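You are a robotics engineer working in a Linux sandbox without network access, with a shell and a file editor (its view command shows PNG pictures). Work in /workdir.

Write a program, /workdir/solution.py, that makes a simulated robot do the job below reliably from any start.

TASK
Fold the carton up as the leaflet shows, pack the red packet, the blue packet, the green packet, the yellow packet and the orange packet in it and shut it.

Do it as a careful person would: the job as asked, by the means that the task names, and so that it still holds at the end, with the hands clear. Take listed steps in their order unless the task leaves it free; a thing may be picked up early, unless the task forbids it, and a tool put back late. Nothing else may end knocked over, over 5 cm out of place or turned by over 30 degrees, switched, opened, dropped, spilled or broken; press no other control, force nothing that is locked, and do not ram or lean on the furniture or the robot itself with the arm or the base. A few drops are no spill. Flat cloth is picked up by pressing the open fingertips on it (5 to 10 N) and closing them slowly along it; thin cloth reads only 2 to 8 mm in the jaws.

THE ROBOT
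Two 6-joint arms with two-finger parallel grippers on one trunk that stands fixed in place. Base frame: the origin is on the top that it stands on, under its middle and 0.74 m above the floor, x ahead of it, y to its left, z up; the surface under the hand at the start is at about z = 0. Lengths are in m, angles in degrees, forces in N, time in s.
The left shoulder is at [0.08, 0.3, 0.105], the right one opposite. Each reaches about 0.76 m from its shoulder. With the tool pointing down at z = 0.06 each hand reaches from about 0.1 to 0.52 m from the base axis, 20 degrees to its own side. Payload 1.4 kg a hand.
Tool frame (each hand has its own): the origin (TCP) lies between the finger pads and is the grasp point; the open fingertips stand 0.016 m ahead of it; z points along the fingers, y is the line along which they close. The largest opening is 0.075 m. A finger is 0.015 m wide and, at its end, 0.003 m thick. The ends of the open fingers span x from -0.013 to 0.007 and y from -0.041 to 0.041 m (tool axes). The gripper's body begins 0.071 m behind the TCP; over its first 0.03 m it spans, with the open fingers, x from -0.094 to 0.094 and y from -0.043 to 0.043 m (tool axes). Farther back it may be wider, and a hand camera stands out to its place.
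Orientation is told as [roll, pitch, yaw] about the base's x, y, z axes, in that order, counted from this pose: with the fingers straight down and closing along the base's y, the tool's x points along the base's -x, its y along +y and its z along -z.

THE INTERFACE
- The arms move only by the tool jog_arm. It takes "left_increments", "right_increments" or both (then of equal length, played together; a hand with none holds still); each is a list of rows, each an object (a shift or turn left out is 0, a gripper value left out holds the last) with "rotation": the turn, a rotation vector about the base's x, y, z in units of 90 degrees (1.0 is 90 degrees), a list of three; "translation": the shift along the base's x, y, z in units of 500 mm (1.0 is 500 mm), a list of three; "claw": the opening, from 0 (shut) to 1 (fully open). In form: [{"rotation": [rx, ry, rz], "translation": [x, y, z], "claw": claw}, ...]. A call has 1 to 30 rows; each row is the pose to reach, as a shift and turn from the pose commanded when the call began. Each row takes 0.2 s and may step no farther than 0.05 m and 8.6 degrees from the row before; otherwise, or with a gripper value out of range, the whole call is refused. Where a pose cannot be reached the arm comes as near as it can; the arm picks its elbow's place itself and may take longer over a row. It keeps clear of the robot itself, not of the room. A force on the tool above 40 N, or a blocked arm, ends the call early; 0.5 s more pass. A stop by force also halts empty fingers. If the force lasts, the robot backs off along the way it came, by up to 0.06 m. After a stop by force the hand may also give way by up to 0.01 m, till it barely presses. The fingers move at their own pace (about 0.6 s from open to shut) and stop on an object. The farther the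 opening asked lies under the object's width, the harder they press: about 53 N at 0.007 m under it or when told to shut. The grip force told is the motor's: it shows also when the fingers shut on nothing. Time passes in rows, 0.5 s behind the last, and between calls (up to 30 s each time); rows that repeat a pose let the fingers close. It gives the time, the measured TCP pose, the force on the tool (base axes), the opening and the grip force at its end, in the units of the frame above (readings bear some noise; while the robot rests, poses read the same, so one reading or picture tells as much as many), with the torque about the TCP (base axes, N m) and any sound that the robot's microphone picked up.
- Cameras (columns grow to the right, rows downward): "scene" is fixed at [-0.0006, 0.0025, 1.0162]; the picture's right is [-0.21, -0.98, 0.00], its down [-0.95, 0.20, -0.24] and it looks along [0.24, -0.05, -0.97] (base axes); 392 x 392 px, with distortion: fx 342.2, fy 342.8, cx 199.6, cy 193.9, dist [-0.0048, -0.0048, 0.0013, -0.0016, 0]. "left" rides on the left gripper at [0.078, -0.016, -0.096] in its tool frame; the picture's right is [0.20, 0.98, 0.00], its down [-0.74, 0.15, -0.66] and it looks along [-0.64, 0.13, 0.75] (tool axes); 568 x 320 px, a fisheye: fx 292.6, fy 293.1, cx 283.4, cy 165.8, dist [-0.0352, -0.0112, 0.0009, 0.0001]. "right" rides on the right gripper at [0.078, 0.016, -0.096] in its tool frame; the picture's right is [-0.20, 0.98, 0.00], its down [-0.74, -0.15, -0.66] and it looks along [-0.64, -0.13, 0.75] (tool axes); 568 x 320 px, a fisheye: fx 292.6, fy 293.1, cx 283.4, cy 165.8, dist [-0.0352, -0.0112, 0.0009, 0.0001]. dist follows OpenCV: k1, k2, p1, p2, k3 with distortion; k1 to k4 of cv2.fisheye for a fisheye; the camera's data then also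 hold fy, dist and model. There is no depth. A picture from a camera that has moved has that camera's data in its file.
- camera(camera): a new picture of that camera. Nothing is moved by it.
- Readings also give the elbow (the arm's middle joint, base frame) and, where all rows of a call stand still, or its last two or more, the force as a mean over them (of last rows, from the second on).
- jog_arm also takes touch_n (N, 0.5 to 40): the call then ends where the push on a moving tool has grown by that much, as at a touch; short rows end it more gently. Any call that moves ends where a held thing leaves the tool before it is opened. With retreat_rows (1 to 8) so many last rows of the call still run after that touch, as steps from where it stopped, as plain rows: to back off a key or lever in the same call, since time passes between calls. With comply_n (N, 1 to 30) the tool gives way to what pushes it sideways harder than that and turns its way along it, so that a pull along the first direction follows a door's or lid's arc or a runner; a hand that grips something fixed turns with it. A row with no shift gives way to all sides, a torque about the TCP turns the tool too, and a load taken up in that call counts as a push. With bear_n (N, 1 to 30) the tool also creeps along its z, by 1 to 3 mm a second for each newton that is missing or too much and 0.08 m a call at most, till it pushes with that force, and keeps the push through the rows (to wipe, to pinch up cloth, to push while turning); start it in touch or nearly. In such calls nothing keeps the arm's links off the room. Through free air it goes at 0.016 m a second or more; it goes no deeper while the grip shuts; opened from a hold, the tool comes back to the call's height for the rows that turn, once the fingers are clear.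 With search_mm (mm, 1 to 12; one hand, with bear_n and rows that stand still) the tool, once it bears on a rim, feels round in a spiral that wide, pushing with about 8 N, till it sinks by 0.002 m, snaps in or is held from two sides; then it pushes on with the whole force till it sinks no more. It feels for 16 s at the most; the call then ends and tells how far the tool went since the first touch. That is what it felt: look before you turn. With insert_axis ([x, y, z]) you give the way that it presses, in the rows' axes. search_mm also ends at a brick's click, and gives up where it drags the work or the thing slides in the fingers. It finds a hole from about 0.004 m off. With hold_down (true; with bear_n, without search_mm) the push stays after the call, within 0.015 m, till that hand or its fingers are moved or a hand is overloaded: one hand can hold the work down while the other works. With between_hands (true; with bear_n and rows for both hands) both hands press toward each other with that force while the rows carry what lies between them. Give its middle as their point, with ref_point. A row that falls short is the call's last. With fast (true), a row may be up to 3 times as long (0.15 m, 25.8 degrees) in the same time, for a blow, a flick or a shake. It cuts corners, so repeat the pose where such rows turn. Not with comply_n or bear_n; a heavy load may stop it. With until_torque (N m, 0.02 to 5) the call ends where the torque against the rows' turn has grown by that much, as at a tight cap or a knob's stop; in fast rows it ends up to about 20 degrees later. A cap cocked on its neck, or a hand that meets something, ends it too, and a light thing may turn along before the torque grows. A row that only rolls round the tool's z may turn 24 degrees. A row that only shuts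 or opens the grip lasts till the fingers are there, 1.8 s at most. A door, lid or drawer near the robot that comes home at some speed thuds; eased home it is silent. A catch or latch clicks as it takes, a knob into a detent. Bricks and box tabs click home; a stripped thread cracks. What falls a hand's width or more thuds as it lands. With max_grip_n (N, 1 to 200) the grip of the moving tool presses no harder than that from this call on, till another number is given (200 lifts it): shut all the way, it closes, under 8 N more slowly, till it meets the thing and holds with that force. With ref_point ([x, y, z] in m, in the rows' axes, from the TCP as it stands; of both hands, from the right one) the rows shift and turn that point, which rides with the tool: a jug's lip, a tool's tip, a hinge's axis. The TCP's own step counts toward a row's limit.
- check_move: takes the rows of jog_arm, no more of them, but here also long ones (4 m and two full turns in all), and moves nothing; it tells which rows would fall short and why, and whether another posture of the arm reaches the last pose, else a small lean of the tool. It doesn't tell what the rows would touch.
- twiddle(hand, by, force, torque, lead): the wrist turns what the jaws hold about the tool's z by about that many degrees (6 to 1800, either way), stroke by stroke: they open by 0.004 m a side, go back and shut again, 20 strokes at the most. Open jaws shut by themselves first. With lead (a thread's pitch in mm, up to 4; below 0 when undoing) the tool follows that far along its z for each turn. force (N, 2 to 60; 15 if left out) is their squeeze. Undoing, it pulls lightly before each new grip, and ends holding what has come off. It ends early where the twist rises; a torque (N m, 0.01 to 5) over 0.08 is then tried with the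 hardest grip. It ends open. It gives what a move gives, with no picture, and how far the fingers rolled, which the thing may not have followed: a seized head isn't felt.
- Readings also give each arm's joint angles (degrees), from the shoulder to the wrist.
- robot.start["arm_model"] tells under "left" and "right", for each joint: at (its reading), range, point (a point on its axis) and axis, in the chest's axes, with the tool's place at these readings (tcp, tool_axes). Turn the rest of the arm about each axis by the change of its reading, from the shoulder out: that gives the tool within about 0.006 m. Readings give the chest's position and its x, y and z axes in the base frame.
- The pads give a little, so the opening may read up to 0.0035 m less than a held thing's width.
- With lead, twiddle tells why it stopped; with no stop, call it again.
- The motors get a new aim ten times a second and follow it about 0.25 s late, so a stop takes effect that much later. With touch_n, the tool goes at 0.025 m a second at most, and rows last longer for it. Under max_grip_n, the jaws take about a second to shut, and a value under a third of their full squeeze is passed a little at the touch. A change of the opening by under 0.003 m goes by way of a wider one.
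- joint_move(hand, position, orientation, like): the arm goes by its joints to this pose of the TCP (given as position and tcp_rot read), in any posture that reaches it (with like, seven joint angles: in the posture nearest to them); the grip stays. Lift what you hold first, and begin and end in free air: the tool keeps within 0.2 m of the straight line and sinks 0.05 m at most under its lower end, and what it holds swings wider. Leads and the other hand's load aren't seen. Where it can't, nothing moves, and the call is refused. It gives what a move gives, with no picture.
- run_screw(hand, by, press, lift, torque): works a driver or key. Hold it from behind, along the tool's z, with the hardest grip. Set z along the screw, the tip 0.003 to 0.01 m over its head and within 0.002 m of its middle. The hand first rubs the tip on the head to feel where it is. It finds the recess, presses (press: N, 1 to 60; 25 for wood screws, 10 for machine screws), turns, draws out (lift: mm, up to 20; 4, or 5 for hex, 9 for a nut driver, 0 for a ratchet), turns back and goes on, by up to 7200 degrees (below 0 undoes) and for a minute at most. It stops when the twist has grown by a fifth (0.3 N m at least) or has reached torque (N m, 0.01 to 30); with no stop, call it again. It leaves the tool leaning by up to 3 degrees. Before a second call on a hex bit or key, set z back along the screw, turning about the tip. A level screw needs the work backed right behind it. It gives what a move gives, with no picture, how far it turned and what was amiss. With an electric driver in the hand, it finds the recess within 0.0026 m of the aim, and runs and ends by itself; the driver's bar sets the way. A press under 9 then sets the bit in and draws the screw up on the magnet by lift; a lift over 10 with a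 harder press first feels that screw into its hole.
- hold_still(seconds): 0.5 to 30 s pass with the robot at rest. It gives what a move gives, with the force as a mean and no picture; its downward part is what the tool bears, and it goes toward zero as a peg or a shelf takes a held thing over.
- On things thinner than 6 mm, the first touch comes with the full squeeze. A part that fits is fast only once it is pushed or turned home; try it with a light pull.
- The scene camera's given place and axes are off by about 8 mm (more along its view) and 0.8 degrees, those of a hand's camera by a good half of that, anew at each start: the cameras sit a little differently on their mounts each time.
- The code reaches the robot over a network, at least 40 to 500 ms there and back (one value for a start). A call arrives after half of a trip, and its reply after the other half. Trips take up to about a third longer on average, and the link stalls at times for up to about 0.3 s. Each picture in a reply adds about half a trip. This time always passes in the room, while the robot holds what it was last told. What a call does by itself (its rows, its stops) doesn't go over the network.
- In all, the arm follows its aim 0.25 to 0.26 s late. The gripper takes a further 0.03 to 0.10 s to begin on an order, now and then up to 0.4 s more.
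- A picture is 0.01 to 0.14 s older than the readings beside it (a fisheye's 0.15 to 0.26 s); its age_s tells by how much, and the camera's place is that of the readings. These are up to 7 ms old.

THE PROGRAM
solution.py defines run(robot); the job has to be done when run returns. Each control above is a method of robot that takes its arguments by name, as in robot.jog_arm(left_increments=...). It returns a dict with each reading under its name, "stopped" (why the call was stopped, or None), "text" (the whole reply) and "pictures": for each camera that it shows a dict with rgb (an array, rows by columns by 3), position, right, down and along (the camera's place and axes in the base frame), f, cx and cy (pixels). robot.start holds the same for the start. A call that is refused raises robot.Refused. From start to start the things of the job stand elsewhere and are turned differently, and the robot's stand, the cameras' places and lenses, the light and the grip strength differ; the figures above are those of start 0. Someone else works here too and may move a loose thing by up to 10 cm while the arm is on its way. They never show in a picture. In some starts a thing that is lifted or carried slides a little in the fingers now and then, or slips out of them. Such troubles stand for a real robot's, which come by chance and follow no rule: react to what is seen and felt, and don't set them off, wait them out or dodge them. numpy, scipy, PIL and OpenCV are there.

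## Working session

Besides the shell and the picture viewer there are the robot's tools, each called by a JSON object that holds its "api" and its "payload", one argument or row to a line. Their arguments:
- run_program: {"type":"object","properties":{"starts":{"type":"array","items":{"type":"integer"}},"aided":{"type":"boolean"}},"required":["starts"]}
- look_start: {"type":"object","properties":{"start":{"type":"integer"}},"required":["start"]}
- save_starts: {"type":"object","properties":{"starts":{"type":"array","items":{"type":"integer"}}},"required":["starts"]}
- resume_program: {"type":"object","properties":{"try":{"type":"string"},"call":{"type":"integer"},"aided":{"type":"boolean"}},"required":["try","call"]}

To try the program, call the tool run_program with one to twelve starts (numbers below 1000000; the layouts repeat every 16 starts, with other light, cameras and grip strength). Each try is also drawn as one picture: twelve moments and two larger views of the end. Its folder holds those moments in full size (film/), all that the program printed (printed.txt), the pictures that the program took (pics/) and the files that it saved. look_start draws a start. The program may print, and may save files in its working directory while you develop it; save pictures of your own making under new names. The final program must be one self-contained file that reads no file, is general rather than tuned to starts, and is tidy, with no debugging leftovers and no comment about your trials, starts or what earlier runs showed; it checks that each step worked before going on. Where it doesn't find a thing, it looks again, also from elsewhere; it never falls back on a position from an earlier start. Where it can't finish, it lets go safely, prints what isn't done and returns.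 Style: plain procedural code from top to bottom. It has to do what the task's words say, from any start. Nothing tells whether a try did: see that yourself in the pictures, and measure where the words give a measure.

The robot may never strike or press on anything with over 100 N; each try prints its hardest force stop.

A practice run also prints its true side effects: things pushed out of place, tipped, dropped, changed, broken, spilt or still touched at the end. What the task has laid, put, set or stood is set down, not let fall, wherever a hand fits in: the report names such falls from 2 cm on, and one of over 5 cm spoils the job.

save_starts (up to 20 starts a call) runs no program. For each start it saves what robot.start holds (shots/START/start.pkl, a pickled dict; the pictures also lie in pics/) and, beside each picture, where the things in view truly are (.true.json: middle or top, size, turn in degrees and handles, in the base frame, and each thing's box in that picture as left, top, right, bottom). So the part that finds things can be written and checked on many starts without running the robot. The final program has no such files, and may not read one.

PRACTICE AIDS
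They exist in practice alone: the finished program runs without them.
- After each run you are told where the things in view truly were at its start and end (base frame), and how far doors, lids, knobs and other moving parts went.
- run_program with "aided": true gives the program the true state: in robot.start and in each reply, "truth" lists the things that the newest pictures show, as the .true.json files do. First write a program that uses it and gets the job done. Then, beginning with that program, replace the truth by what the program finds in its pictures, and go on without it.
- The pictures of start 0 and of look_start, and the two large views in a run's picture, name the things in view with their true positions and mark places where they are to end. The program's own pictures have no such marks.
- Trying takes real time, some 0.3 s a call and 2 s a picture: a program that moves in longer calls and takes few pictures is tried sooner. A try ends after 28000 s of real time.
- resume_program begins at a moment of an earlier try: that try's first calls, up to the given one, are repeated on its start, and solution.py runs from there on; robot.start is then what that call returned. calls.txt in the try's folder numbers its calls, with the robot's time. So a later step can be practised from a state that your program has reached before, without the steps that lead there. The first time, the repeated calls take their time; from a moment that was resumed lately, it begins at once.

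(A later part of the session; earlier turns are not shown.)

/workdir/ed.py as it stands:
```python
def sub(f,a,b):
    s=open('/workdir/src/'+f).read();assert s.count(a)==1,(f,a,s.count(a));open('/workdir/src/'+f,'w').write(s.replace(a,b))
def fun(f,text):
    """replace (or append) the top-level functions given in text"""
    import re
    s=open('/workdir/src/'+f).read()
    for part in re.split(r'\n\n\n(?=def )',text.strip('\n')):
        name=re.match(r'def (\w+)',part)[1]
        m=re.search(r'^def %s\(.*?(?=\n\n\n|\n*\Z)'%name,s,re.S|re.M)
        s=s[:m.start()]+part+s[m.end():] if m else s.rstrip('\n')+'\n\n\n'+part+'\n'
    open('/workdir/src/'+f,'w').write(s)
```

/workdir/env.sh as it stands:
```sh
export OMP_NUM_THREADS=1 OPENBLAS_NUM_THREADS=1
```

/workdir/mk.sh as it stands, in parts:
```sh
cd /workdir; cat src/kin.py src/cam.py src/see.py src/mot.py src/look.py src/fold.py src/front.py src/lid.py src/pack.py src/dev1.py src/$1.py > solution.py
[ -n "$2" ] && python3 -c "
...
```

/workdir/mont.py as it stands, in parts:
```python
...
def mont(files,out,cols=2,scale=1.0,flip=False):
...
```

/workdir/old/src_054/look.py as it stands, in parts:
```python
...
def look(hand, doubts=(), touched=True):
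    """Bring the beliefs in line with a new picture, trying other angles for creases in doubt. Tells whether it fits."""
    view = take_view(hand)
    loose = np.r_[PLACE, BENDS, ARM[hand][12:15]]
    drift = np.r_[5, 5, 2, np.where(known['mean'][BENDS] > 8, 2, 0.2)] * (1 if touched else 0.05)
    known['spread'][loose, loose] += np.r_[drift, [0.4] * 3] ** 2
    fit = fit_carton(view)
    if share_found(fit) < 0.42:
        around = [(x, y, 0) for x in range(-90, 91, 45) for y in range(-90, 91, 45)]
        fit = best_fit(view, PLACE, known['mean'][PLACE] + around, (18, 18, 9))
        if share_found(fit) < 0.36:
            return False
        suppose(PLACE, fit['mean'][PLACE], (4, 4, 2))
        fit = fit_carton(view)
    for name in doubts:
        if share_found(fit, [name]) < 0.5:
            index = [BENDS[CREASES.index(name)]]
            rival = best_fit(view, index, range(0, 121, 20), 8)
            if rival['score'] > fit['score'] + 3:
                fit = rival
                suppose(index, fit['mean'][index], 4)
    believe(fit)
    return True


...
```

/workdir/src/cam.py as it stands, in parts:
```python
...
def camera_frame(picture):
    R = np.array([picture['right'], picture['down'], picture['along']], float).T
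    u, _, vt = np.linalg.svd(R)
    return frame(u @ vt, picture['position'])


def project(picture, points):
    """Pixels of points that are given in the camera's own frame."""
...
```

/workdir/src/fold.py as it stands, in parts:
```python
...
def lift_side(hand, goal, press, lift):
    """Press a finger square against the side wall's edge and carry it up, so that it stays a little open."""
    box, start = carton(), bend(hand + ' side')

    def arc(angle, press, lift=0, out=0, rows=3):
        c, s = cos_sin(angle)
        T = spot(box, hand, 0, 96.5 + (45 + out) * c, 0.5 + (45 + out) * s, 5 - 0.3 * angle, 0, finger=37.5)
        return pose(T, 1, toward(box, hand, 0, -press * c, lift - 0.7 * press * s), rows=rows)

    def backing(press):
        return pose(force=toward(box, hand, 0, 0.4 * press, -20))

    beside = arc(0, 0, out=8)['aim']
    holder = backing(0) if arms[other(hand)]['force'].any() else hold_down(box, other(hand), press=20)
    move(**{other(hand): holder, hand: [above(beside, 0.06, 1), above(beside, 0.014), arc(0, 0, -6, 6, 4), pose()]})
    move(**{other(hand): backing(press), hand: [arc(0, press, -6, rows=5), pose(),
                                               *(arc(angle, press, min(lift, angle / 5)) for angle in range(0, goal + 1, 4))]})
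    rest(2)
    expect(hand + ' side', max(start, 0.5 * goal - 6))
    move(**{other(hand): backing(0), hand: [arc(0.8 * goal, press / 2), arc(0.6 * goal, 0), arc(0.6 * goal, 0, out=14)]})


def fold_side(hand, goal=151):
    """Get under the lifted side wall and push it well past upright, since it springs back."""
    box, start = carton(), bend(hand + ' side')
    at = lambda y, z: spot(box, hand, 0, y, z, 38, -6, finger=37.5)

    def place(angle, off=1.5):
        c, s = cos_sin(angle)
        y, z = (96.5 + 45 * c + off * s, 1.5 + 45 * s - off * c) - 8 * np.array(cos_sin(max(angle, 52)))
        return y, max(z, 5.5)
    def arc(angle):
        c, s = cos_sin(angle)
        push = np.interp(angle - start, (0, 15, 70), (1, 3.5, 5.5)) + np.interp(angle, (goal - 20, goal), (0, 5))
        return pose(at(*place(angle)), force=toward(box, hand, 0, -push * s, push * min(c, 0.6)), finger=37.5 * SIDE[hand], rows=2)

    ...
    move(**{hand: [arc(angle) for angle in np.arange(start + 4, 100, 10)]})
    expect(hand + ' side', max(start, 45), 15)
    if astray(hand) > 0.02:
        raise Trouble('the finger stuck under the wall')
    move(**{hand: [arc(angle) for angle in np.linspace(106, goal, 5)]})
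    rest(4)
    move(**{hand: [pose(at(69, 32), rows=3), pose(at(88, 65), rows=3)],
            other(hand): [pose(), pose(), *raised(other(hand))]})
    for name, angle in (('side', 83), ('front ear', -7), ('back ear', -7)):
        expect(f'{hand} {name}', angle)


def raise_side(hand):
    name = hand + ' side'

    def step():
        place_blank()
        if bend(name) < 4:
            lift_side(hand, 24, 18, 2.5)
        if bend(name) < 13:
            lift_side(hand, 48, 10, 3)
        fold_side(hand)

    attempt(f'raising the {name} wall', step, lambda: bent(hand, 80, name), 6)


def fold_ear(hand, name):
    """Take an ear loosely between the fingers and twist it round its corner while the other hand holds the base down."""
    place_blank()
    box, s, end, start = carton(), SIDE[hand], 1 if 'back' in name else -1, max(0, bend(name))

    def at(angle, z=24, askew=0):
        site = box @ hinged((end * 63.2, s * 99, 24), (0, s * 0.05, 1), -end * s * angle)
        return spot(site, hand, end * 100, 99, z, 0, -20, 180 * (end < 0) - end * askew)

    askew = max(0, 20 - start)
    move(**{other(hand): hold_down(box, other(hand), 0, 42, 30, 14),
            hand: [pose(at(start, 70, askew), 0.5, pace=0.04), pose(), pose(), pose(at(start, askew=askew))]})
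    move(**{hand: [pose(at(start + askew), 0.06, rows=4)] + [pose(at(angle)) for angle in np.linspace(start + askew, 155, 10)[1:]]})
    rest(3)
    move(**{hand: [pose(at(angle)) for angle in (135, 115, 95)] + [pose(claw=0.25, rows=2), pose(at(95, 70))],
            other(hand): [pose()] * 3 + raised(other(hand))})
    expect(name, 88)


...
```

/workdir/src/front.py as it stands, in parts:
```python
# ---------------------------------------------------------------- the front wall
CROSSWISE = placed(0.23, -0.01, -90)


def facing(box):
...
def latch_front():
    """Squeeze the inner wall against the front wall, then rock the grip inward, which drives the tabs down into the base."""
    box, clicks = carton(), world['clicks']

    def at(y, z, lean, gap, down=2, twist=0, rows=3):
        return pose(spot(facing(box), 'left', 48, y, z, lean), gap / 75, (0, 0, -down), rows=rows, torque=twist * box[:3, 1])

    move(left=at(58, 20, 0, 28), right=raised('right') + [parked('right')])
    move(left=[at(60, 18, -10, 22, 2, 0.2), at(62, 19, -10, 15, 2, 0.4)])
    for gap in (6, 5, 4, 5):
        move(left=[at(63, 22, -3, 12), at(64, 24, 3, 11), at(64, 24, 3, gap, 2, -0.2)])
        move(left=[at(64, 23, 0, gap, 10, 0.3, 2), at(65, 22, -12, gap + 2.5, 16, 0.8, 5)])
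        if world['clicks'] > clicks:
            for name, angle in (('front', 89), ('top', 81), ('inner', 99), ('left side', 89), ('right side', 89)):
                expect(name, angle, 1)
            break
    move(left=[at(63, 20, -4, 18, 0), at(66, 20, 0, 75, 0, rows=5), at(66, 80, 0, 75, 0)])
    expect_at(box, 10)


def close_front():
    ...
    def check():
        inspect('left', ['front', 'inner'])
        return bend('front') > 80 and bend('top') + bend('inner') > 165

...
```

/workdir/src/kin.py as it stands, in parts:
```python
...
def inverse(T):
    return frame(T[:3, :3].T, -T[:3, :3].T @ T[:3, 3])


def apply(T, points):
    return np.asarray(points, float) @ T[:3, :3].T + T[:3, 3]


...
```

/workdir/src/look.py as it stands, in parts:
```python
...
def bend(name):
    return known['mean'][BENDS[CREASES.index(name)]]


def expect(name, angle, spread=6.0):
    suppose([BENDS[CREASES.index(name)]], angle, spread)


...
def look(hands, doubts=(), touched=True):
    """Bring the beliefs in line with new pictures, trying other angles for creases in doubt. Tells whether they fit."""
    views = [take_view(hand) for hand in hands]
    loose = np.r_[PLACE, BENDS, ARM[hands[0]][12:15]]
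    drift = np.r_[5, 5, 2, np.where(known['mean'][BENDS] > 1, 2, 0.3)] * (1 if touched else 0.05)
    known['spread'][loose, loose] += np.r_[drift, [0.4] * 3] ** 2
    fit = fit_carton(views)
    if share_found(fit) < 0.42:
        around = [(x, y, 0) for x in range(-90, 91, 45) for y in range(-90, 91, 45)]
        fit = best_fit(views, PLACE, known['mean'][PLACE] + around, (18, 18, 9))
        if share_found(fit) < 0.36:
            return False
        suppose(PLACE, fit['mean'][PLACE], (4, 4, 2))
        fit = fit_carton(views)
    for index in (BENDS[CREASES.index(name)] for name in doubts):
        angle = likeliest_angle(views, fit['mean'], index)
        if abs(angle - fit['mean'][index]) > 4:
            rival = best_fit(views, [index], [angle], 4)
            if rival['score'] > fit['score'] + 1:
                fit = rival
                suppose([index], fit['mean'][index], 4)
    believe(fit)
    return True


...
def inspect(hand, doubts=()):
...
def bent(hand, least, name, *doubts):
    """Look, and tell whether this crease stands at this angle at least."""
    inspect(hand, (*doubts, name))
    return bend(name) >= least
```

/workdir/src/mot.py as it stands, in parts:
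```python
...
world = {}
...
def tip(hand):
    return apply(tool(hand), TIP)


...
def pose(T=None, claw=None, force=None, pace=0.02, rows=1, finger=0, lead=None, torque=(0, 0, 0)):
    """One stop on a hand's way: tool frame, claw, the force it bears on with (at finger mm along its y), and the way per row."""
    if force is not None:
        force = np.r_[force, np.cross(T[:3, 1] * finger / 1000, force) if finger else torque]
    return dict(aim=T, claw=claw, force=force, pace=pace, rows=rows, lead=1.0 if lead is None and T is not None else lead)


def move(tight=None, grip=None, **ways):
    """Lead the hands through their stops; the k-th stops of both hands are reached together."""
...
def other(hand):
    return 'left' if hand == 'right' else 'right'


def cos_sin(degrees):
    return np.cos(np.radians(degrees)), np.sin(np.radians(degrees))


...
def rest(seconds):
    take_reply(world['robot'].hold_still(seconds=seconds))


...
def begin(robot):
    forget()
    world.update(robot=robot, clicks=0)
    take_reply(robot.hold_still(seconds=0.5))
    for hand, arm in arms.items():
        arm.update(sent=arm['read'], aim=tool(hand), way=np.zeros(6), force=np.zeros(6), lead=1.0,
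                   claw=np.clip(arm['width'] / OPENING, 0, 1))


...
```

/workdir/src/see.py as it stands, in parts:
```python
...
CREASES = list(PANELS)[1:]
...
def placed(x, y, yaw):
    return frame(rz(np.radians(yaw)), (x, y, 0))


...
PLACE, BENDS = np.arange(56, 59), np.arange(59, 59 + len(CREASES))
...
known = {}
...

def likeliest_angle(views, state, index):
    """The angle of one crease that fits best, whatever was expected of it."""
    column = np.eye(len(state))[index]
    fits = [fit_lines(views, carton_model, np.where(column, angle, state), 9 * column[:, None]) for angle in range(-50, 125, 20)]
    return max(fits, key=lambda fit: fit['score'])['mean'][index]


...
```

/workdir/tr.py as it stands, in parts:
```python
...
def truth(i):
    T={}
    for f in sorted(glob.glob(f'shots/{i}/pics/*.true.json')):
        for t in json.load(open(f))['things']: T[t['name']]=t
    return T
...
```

```bash
cd /workdir && . ./env.sh && python3 - <<'E'
from ed import *
sub('see.py',"def likeliest_angle(views, state, index):","def likeliest_angle(views, state, index, least):")
sub('see.py',"range(-50, 125, 20)","range(least, 111, 20)")
sub('look.py',"""    for index in (BENDS[CREASES.index(name)] for name in doubts):
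        angle = likeliest_angle(views, fit['mean'], index)""","""    for name in doubts:
        index = BENDS[CREASES.index(name)]
        angle = likeliest_angle(views, fit['mean'], index, -40 if 'ear' in name else 0)""")
sub('look.py',"""    drift = np.r_[5, 5, 2, np.where(known['mean'][BENDS] > 1, 2, 0.3)] * (1 if touched else 0.05)""",
"""    creeps = (np.abs(known['mean'][BENDS]) > 1) & ~np.isin(CREASES, world['locked'])
    drift = np.r_[5, 5, 2, np.where(creeps, 2, 0.3)] * (1 if touched else 0.05)""")
sub('mot.py',"world.update(robot=robot, clicks=0)","world.update(robot=robot, clicks=0, locked=[])")
sub('front.py',"""            for name, angle in (('front', 89), ('top', 81), ('inner', 99), ('left side', 89), ('right side', 89)):
                expect(name, angle, 1)
""","""            world['locked'] = list(LOCKED)
            for name, angle in LOCKED.items():
                expect(name, angle, 0.5)
""")
sub('front.py',"CROSSWISE = placed(0.23, -0.01, -90)\n","CROSSWISE = placed(0.23, -0.01, -90)\nLOCKED = {'front': 89.4, 'top': 80, 'inner': 99, 'left side': 89, 'right side': 89, 'left front ear': 90, 'right front ear': 90}\n")
sub('front.py',"""        inspect('left', ['front', 'inner'])
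        return bend('front') > 80 and bend('top') + bend('inner') > 165""","""        inspect('left', [] if world['locked'] else ['front', 'inner'])
        return world['locked']""")
sub('fold.py',"goal=151","goal=148")
sub('fold.py',"""    for name, angle in (('side', 83), ('front ear', -7), ('back ear', -7)):
        expect(f'{hand} {name}', angle)""","""    for name, angle in (('side', 85), ('front ear', -12), ('back ear', -12)):
        expect(f'{hand} {name}', angle, 8)""")
sub('fold.py',"lambda: bent(hand, 80, name), 6)","lambda: bent(hand, 80, name, hand + ' front ear', hand + ' back ear'), 6)")
sub('look.py',"inspect(hand, (*doubts, name))","inspect(hand, sorted((name, *doubts), key=CREASES.index))")
sub('fold.py',"else -1, max(0, bend(name))","else -1, bend(name)")
sub('fold.py',"""    move(**{other(hand): backing(press), hand: [arc(0, press, -6, rows=5), pose(),
                                               *(arc(angle, press, min(lift, angle / 5)) for angle in range(0, goal + 1, 4))]})
    rest(2)
    expect(hand + ' side', max(start, 0.5 * goal - 6))
""","""    move(**{other(hand): backing(press), hand: [arc(0, press, -6, rows=5), pose(),
                                               *(arc(angle, press, min(lift, angle / 5)) for angle in range(0, goal, 4))]})
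    for angle in range(goal, goal + 20, 3):
        if tip(hand)[2] < 0.003 + 0.045 * cos_sin(goal - start)[1]:
            move(**{hand: arc(angle, press, lift, rows=2)})
    rest(2)
    expect(hand + ' side', max(start, 0.66 * (goal - 14)))
""")
sub('fold.py',"lift_side(hand, 24, 18, 2.5)","lift_side(hand, 24, 19, 2.5)")
sub('fold.py',"lift_side(hand, 48, 10, 3)","lift_side(hand, 42, 12, 3)")
E
grep -n "askew" src/fold.py; (python3 t32.py "058_start9 058_start0 058_start6" "raise_back|wing" "LW" "dict(LW=88)" > /tmp/a &  python3 t32.py "058_start13 055_start3 055_start9" "raise_back|wing" "LW" "dict(LW=88)" > /tmp/b; wait); cat /tmp/a /tmp/b | cut -c1-230;  (python3 t32.py "058_start9 058_start0 058_start6" "raise_back" "RW" "dict(RW=88)" > /tmp/a &  python3 t32.py "058_start13 058_start0 058_start9" "wing" "P" "dict(P=60)" > /tmp/b; wait); cat /tmp/a /tmp/b | cut -c1-230; grep -B2 -A8 "meet the robot" runs/058_start6/notes.txt | grep fold_ear | cut -c1-150
```

```text
120:    def at(angle, z=24, askew=0):
122:        return spot(site, hand, end * 100, 99, z, 0, -20, 180 * (end < 0) - end * askew)
124:    askew = max(0, 20 - start)
126:            hand: [pose(at(start, 70, askew), 0.5, pace=0.04), pose(), pose(), pose(at(start, askew=askew))]})
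127:    move(**{hand: [pose(at(start + askew), 0.06, rows=4)] + [pose(at(angle)) for angle in np.linspace(start + askew, 155, 10)[1:]]})
95 fold_ear RF=-15 RS=82 | l 3,44,2 e0,5,-3 f1,-1,11 w0/42 | r -101,-104,24 e-3,-3,0 f0,-2,1 w37/0
105 fold_ear box=187,-35,2,4,0 RF=154 RS=83 | r -26,-84,25 e4,1,1 f2,3,1 w4/2
107 fold_ear RF=88 RS=84 | l 4,38,69 e1,-3,4 f0,1,-3 w0/43 | r -57,-64,72 e1,1,0 f-1,1,-3 w19/0Traceback (most recent call last):
  File "/workdir/t32.py", line 25, in <module>
    t=time.time();D=sys.argv[3].split();replay(P,D,eval(sys.argv[4]))
                                        ~~~~~~^^^^^^^^^^^^^^^^^^^^^^^
  File "/workdir/t32.py", line 19, in replay
    return look(list(V),[SH[k] for k in doubts])
  File "<string>", line 52, in look
KeyError: 'locked'
Traceback (most recent call last):
  File "/workdir/t32.py", line 25, in <module>
    t=time.time();D=sys.argv[3].split();replay(P,D,eval(sys.argv[4]))
                                        ~~~~~~^^^^^^^^^^^^^^^^^^^^^^^
  File "/workdir/t32.py", line 19, in replay
    return look(list(V),[SH[k] for k in doubts])
  File "<string>", line 52, in look
KeyError: 'locked'
Traceback (most recent call last):
  File "/workdir/t32.py", line 25, in <module>
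    t=time.time();D=sys.argv[3].split();replay(P,D,eval(sys.argv[4]))
                                        ~~~~~~^^^^^^^^^^^^^^^^^^^^^^^
  File "/workdir/t32.py", line 19, in replay
    return look(list(V),[SH[k] for k in doubts])
  File "<string>", line 52, in look
KeyError: 'locked'
Traceback (most recent call last):
  File "/workdir/t32.py", line 25, in <module>
    t=time.time();D=sys.argv[3].split();replay(P,D,eval(sys.argv[4]))
                                        ~~~~~~^^^^^^^^^^^^^^^^^^^^^^^
  File "/workdir/t32.py", line 19, in replay
    return look(list(V),[SH[k] for k in doubts])
  File "<string>", line 52, in look
KeyError: 'locked'
```

```bash
cd /workdir && . ./env.sh && python3 - <<'E'
from ed import *
sub('fold.py',"pose(at(start, 70, askew), 0.5, pace","pose(at(start, 70, askew), 0.6, pace")
sub('fold.py',"else -1, bend(name)","else -1, max(bend(name), 0.6 * bend(name))")
E
sed -i "s/^SH=/world['locked']=[];SH=/" t32.py; (python3 t32.py "058_start9 058_start0 058_start6" "raise_back|wing" "LW" "dict(LW=88)" > /tmp/a &  python3 t32.py "058_start13 055_start3 055_start9" "raise_back|wing" "LW" "dict(LW=88)" > /tmp/b; wait); cat /tmp/a /tmp/b | cut -c1-230;  (python3 t32.py "058_start9 058_start0 058_start6" "raise_back" "RW" "dict(RW=88)" > /tmp/a &  python3 t32.py "058_start13 058_start0 058_start9" "wing" "P" "dict(P=60)" > /tmp/b; wait); cat /tmp/a /tmp/b | cut -c1-230
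python3 - <<'E'
from dev import *
ims=[]
for s,n in ((1,'right'),(3,'right'),(8,'right'),(10,'right'),(5,'left'),(9,'left')):
    L=[l for l in pickle.load(open(f'runs/049_start{s}/log.pkl','rb')) if l[0]==n]
    T=truth(s);c=np.mean([T[k+' packet']['centre'] for k in (('yellow','orange') if n=='right' else ('red','blue','green'))],0)
    l=min(L,key=lambda l:np.linalg.norm(project(l[1],apply(inverse(camera_frame(l[1])),c))-(284,140)));ims.append(l[1]['rgb'][::-1,::-1,::-1].copy())
mont(ims,'v/m.png',3)
E
```

```text
058_start9 129 LW1(0); 137 LW0(0); 169 LW2(0?); 179 LW5(0); 189 LW88(91) 3s
058_start0 140 LW0(0?); 169 LW2(0?); 179 LW3(0); 189 LW87(91) 3s
058_start6 118 LW0(0?); 126 LW-1(0); 155 LW0(0?); 165 LW2(0); 175 LW87(91) 3s
058_start13 125 LW1(0); 154 LW3(0?); 164 LW1(0); 174 LW90(91) 2s
055_start3 114 LW5(0); 150 LW0(0?); 163 LW1(0); 175 LW87(91) 5s
055_start9 145 LW4(2); 181 LW2(2?); 194 LW3(1); 206 LW88(91) 2s
058_start9 169 RW1(0) 3s
058_start0 169 RW-1(0) 3s
058_start6 155 RW1(1) 3s
058_start13 125 P-2(0); 164 P-7(-1); 174 P70(-8) 2s
058_start0 140 P2(0); 179 P-10(-6); 189 P2(-7) 5s
058_start9 129 P0(0); 137 P2(0); 179 P-5(-6); 189 P70(-8) 2s
```

View /workdir/v/m.png

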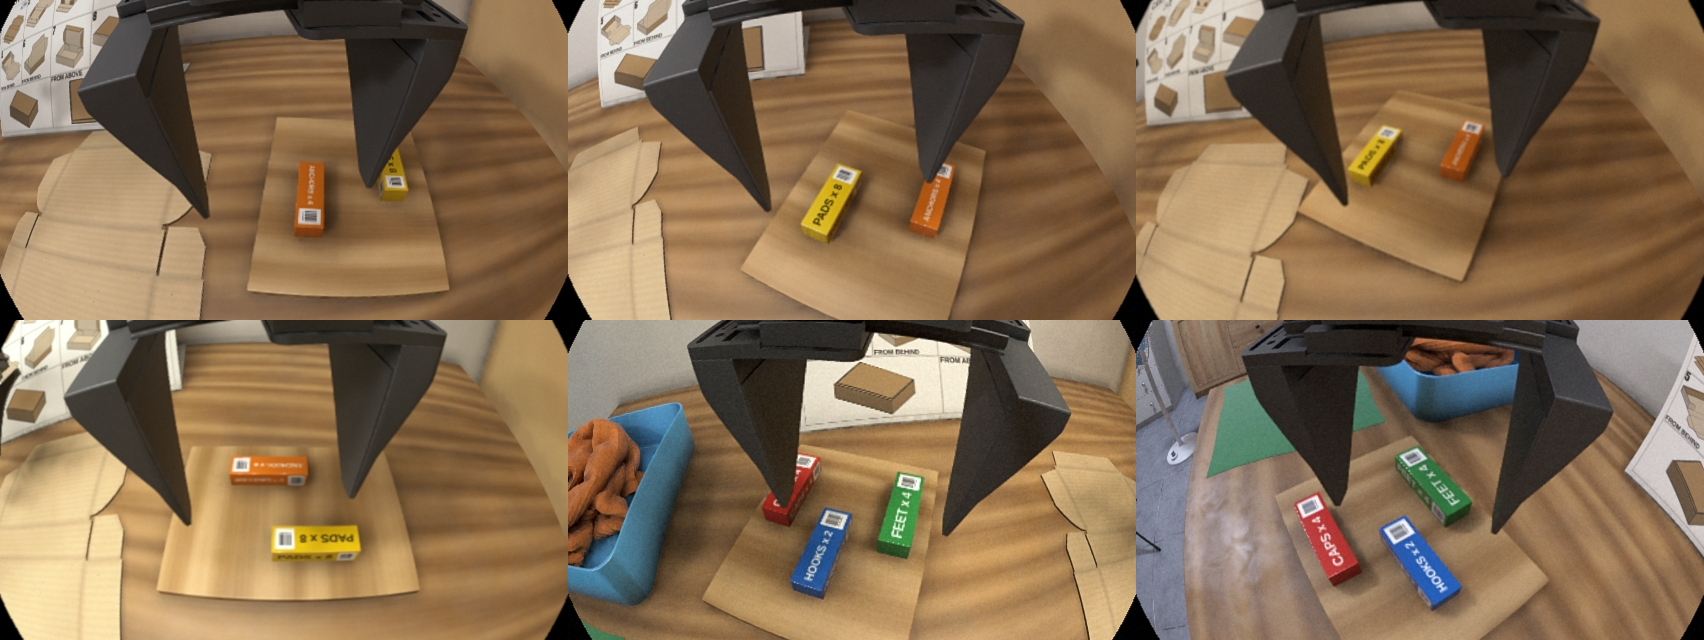

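```bash
cd /workdir && ls && wc -l src/*.py && cat mk.sh && cat src/kin.py src/cam.py
```

```text
br.sh
dev.py
ed.py
env.sh
kin0.py
last.sh
local.py
mk.sh
mont.py
notes.txt
old
pics
runs
shots
sim.py
solution.py
src
start0
t1.py
t10.py
t11.py
t12.py
t13.py
t14.py
t15.py
t16.py
t2.py
t20.py
t21.py
t22.py
t23.py
t24.py
t25.py
t26.py
t27.py
t28.py
t3.py
t30.py
t31.py
t32.py
t4.py
t5.py
t6.py
t7.py
t8.py
t9.py
tr.py
tr2.py
v
   48 src/cam.py
   46 src/dev0.py
   58 src/dev1.py
   22 src/e1.py
    7 src/e10.py
    9 src/e11.py
    5 src/e12.py
    8 src/e13.py
   11 src/e14.py
    8 src/e15.py
    6 src/e16.py
    7 src/e17.py
    3 src/e18.py
   19 src/e2.py
   14 src/e20.py
    2 src/e21.py
   19 src/e22.py
   20 src/e23.py
    2 src/e24.py
    2 src/e25.py
    8 src/e26.py
   21 src/e3.py
   26 src/e4.py
   22 src/e5.py
   32 src/e6.py
   26 src/e7.py
   22 src/e8.py
   15 src/e9.py
  137 src/fold.py
  136 src/front.py
  108 src/kin.py
  139 src/lid.py
  129 src/look.py
  228 src/mot.py
    1 src/off0.py
    0 src/pack.py
  302 src/see.py
 1668 total
cd /workdir; cat src/kin.py src/cam.py src/see.py src/mot.py src/look.py src/fold.py src/front.py src/lid.py src/pack.py src/dev1.py src/$1.py > solution.py
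[ -n "$2" ] && python3 -c "
import pickle,base64;print('RESUME=',($3,base64.b64encode(pickle.load(open('runs/$2/states.pkl','rb'))[$3])))" >> solution.py
true
import re

import numpy as np
import cv2
from scipy.ndimage import gaussian_filter1d, maximum_filter, maximum_filter1d
from scipy.spatial.transform import Rotation

HANDS = ('left', 'right')
SIDE = {'left': 1.0, 'right': -1.0}

# ---------------------------------------------------------------- kinematics
DOWN = np.diag([-1.0, 1.0, -1.0])
FLANGE = np.array([[0.0, 0, 1], [0, 1, 0], [-1, 0, 0]])
WRIST_TO_TCP = np.array([0.044, 0.0, 0.1663])
UPPER, FORE, FORE_RISE, WRIST = 0.264, 0.245, 0.06, 0.074
Q_LOW = np.radians([-148, -88, -88, -88, -88, -118])
Q_HIGH = np.radians([148, 118, 85, 88, 88, 118])


def rx(a):
    c, s = np.cos(a), np.sin(a)
    return np.array([[1, 0, 0], [0, c, -s], [0, s, c]])


def ry(a):
    c, s = np.cos(a), np.sin(a)
    return np.array([[c, 0, s], [0, 1, 0], [-s, 0, c]])


def rz(a):
    c, s = np.cos(a), np.sin(a)
    return np.array([[c, -s, 0], [s, c, 0], [0, 0, 1]])


def turn(vector):
    return cv2.Rodrigues(np.asarray(vector, float))[0]


def turn_vector(R):
    return Rotation.from_matrix(R).as_rotvec()


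def frame(R=np.eye(3), p=(0, 0, 0)):
    T = np.eye(4)
    T[:3, :3], T[:3, 3] = R, p
    return T


def inverse(T):
    return frame(T[:3, :3].T, -T[:3, :3].T @ T[:3, 3])


def apply(T, points):
    return np.asarray(points, float) @ T[:3, :3].T + T[:3, 3]


def chain(hand, q):
    """The tool's frame, and a point and the axis of each joint."""
    R = rz(q[0])
    p = np.array([0.06, 0.3 * SIDE[hand], 0.105])
    points, axes = [p], [R[:, 2]]
    for link, rotation, angle, axis in (((0.02, 0, 0), ry, q[1], 1), ((0, 0, UPPER), ry, q[2], 1),
                                        ((FORE, 0, FORE_RISE), ry, q[3], 1), ((WRIST, 0, 0), rz, q[4], 2),
                                        ((0, 0, 0), rx, q[5], 0)):
        p = p + R @ link
        points.append(p)
        axes.append(R[:, axis])
        R = R @ rotation(angle)
    R = R @ FLANGE
    return frame(R, p + R @ WRIST_TO_TCP), np.array(points), np.array(axes)


def forward(hand, q):
    return chain(hand, q)[0]


def joints_for(hand, T):
    """The joint angles of a tool frame; the elbow's lies outside its range where it is too far."""
    R = T[:3, :3]
    w = T[:3, 3] - R @ WRIST_TO_TCP - (0.06, 0.3 * SIDE[hand], 0.105)
    swing = np.arctan2(w[1], w[0])
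    M = rz(-swing) @ R @ FLANGE.T
    pitch = np.arctan2(-M[2, 0], M[0, 0])
    lean = np.arcsin(np.clip(M[1, 0], -1, 1))
    roll = np.arctan2(-M[1, 2], M[1, 1])
    x = np.hypot(w[0], w[1]) - 0.02 - WRIST * np.cos(pitch)
    z = w[2] + WRIST * np.sin(pitch)
    fore = np.hypot(FORE, FORE_RISE)
    bend = np.arccos(np.clip((x * x + z * z - UPPER ** 2 - fore ** 2) / (2 * UPPER * fore), -1, 1))
    shoulder = np.arctan2(x, z) - np.arctan2(fore * np.sin(bend), UPPER + fore * np.cos(bend))
    elbow = bend - np.arctan2(FORE, FORE_RISE) if bend > 0 else -np.pi
    return np.array([swing, shoulder, elbow, pitch - shoulder - elbow, lean, roll])


def joint_room(hand, T):
    """Degrees left to the nearest end of a joint at this tool frame."""
    q = joints_for(hand, T)
    return np.degrees(min((q - Q_LOW).min(), (Q_HIGH - q).min()))


def joints_read(reply, hand):
    a, s = reply[hand + '_joint angles'], SIDE[hand]
    return np.radians([-s * a[0], a[1], a[3] - 90, a[4], s * (a[5] - 90), -s * a[6]])


def tool_read(reply, hand):
    R = Rotation.from_euler('xyz', reply[hand + '_tcp_rot'], degrees=True).as_matrix() @ DOWN
    return frame(R, reply[hand + '_position'])


# ---------------------------------------------------------------- cameras
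def camera_frame(picture):
    R = np.array([picture['right'], picture['down'], picture['along']], float).T
    u, _, vt = np.linalg.svd(R)
    return frame(u @ vt, picture['position'])


def project(picture, points):
    """Pixels of points that are given in the camera's own frame."""
    x, y, z = np.moveaxis(np.asarray(points, float), -1, 0)
    k = picture['dist']
    if picture['model'] == 'fisheye':
        r = np.hypot(x, y) + 1e-12
        t = np.minimum(np.arctan2(r, z), 1.5)
        t2 = t * t
        s = t * (1 + t2 * (k[0] + t2 * (k[1] + t2 * (k[2] + t2 * k[3])))) / r
        u, v = x * s, y * s
    else:
        x, y = x / np.maximum(z, 1e-3), y / np.maximum(z, 1e-3)
        r2 = np.minimum(x * x + y * y, 2.0)
        s = 1 + r2 * (k[0] + r2 * (k[1] + r2 * k[4]))
        u = x * s + 2 * k[2] * x * y + k[3] * (r2 + 2 * x * x)
        v = y * s + 2 * k[3] * x * y + k[2] * (r2 + 2 * y * y)
    return np.stack([picture['cx'] + picture['f'] * u, picture['cy'] + picture['fy'] * v], -1)


def rays(picture, pixels):
    """Unit rays, in the camera's own frame, through pixels of a hand camera."""
    pixels = np.asarray(pixels, float)
    u = (pixels[..., 0] - picture['cx']) / picture['f']
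    v = (pixels[..., 1] - picture['cy']) / picture['fy']
    r, k = np.hypot(u, v) + 1e-12, picture['dist']
    t = r
    for _ in range(6):
        t2 = t * t
        t = r / (1 + t2 * (k[0] + t2 * (k[1] + t2 * (k[2] + t2 * k[3]))))
    return np.stack([u / r * np.sin(t), v / r * np.sin(t), np.cos(t)], -1)


def sample(image, pixels):
    pixels = np.asarray(pixels, np.float32)
    flat = pixels.reshape(-1, 2)
    width = 1024
    flat = np.vstack([flat, np.zeros((-len(flat) % width or width, 2), np.float32)]).reshape(-1, width, 2)
    out = cv2.remap(image, flat, None, cv2.INTER_LINEAR, borderMode=cv2.BORDER_CONSTANT)
    return out.reshape((-1,) + image.shape[2:])[:pixels.size // 2].reshape(pixels.shape[:-1] + image.shape[2:])
```

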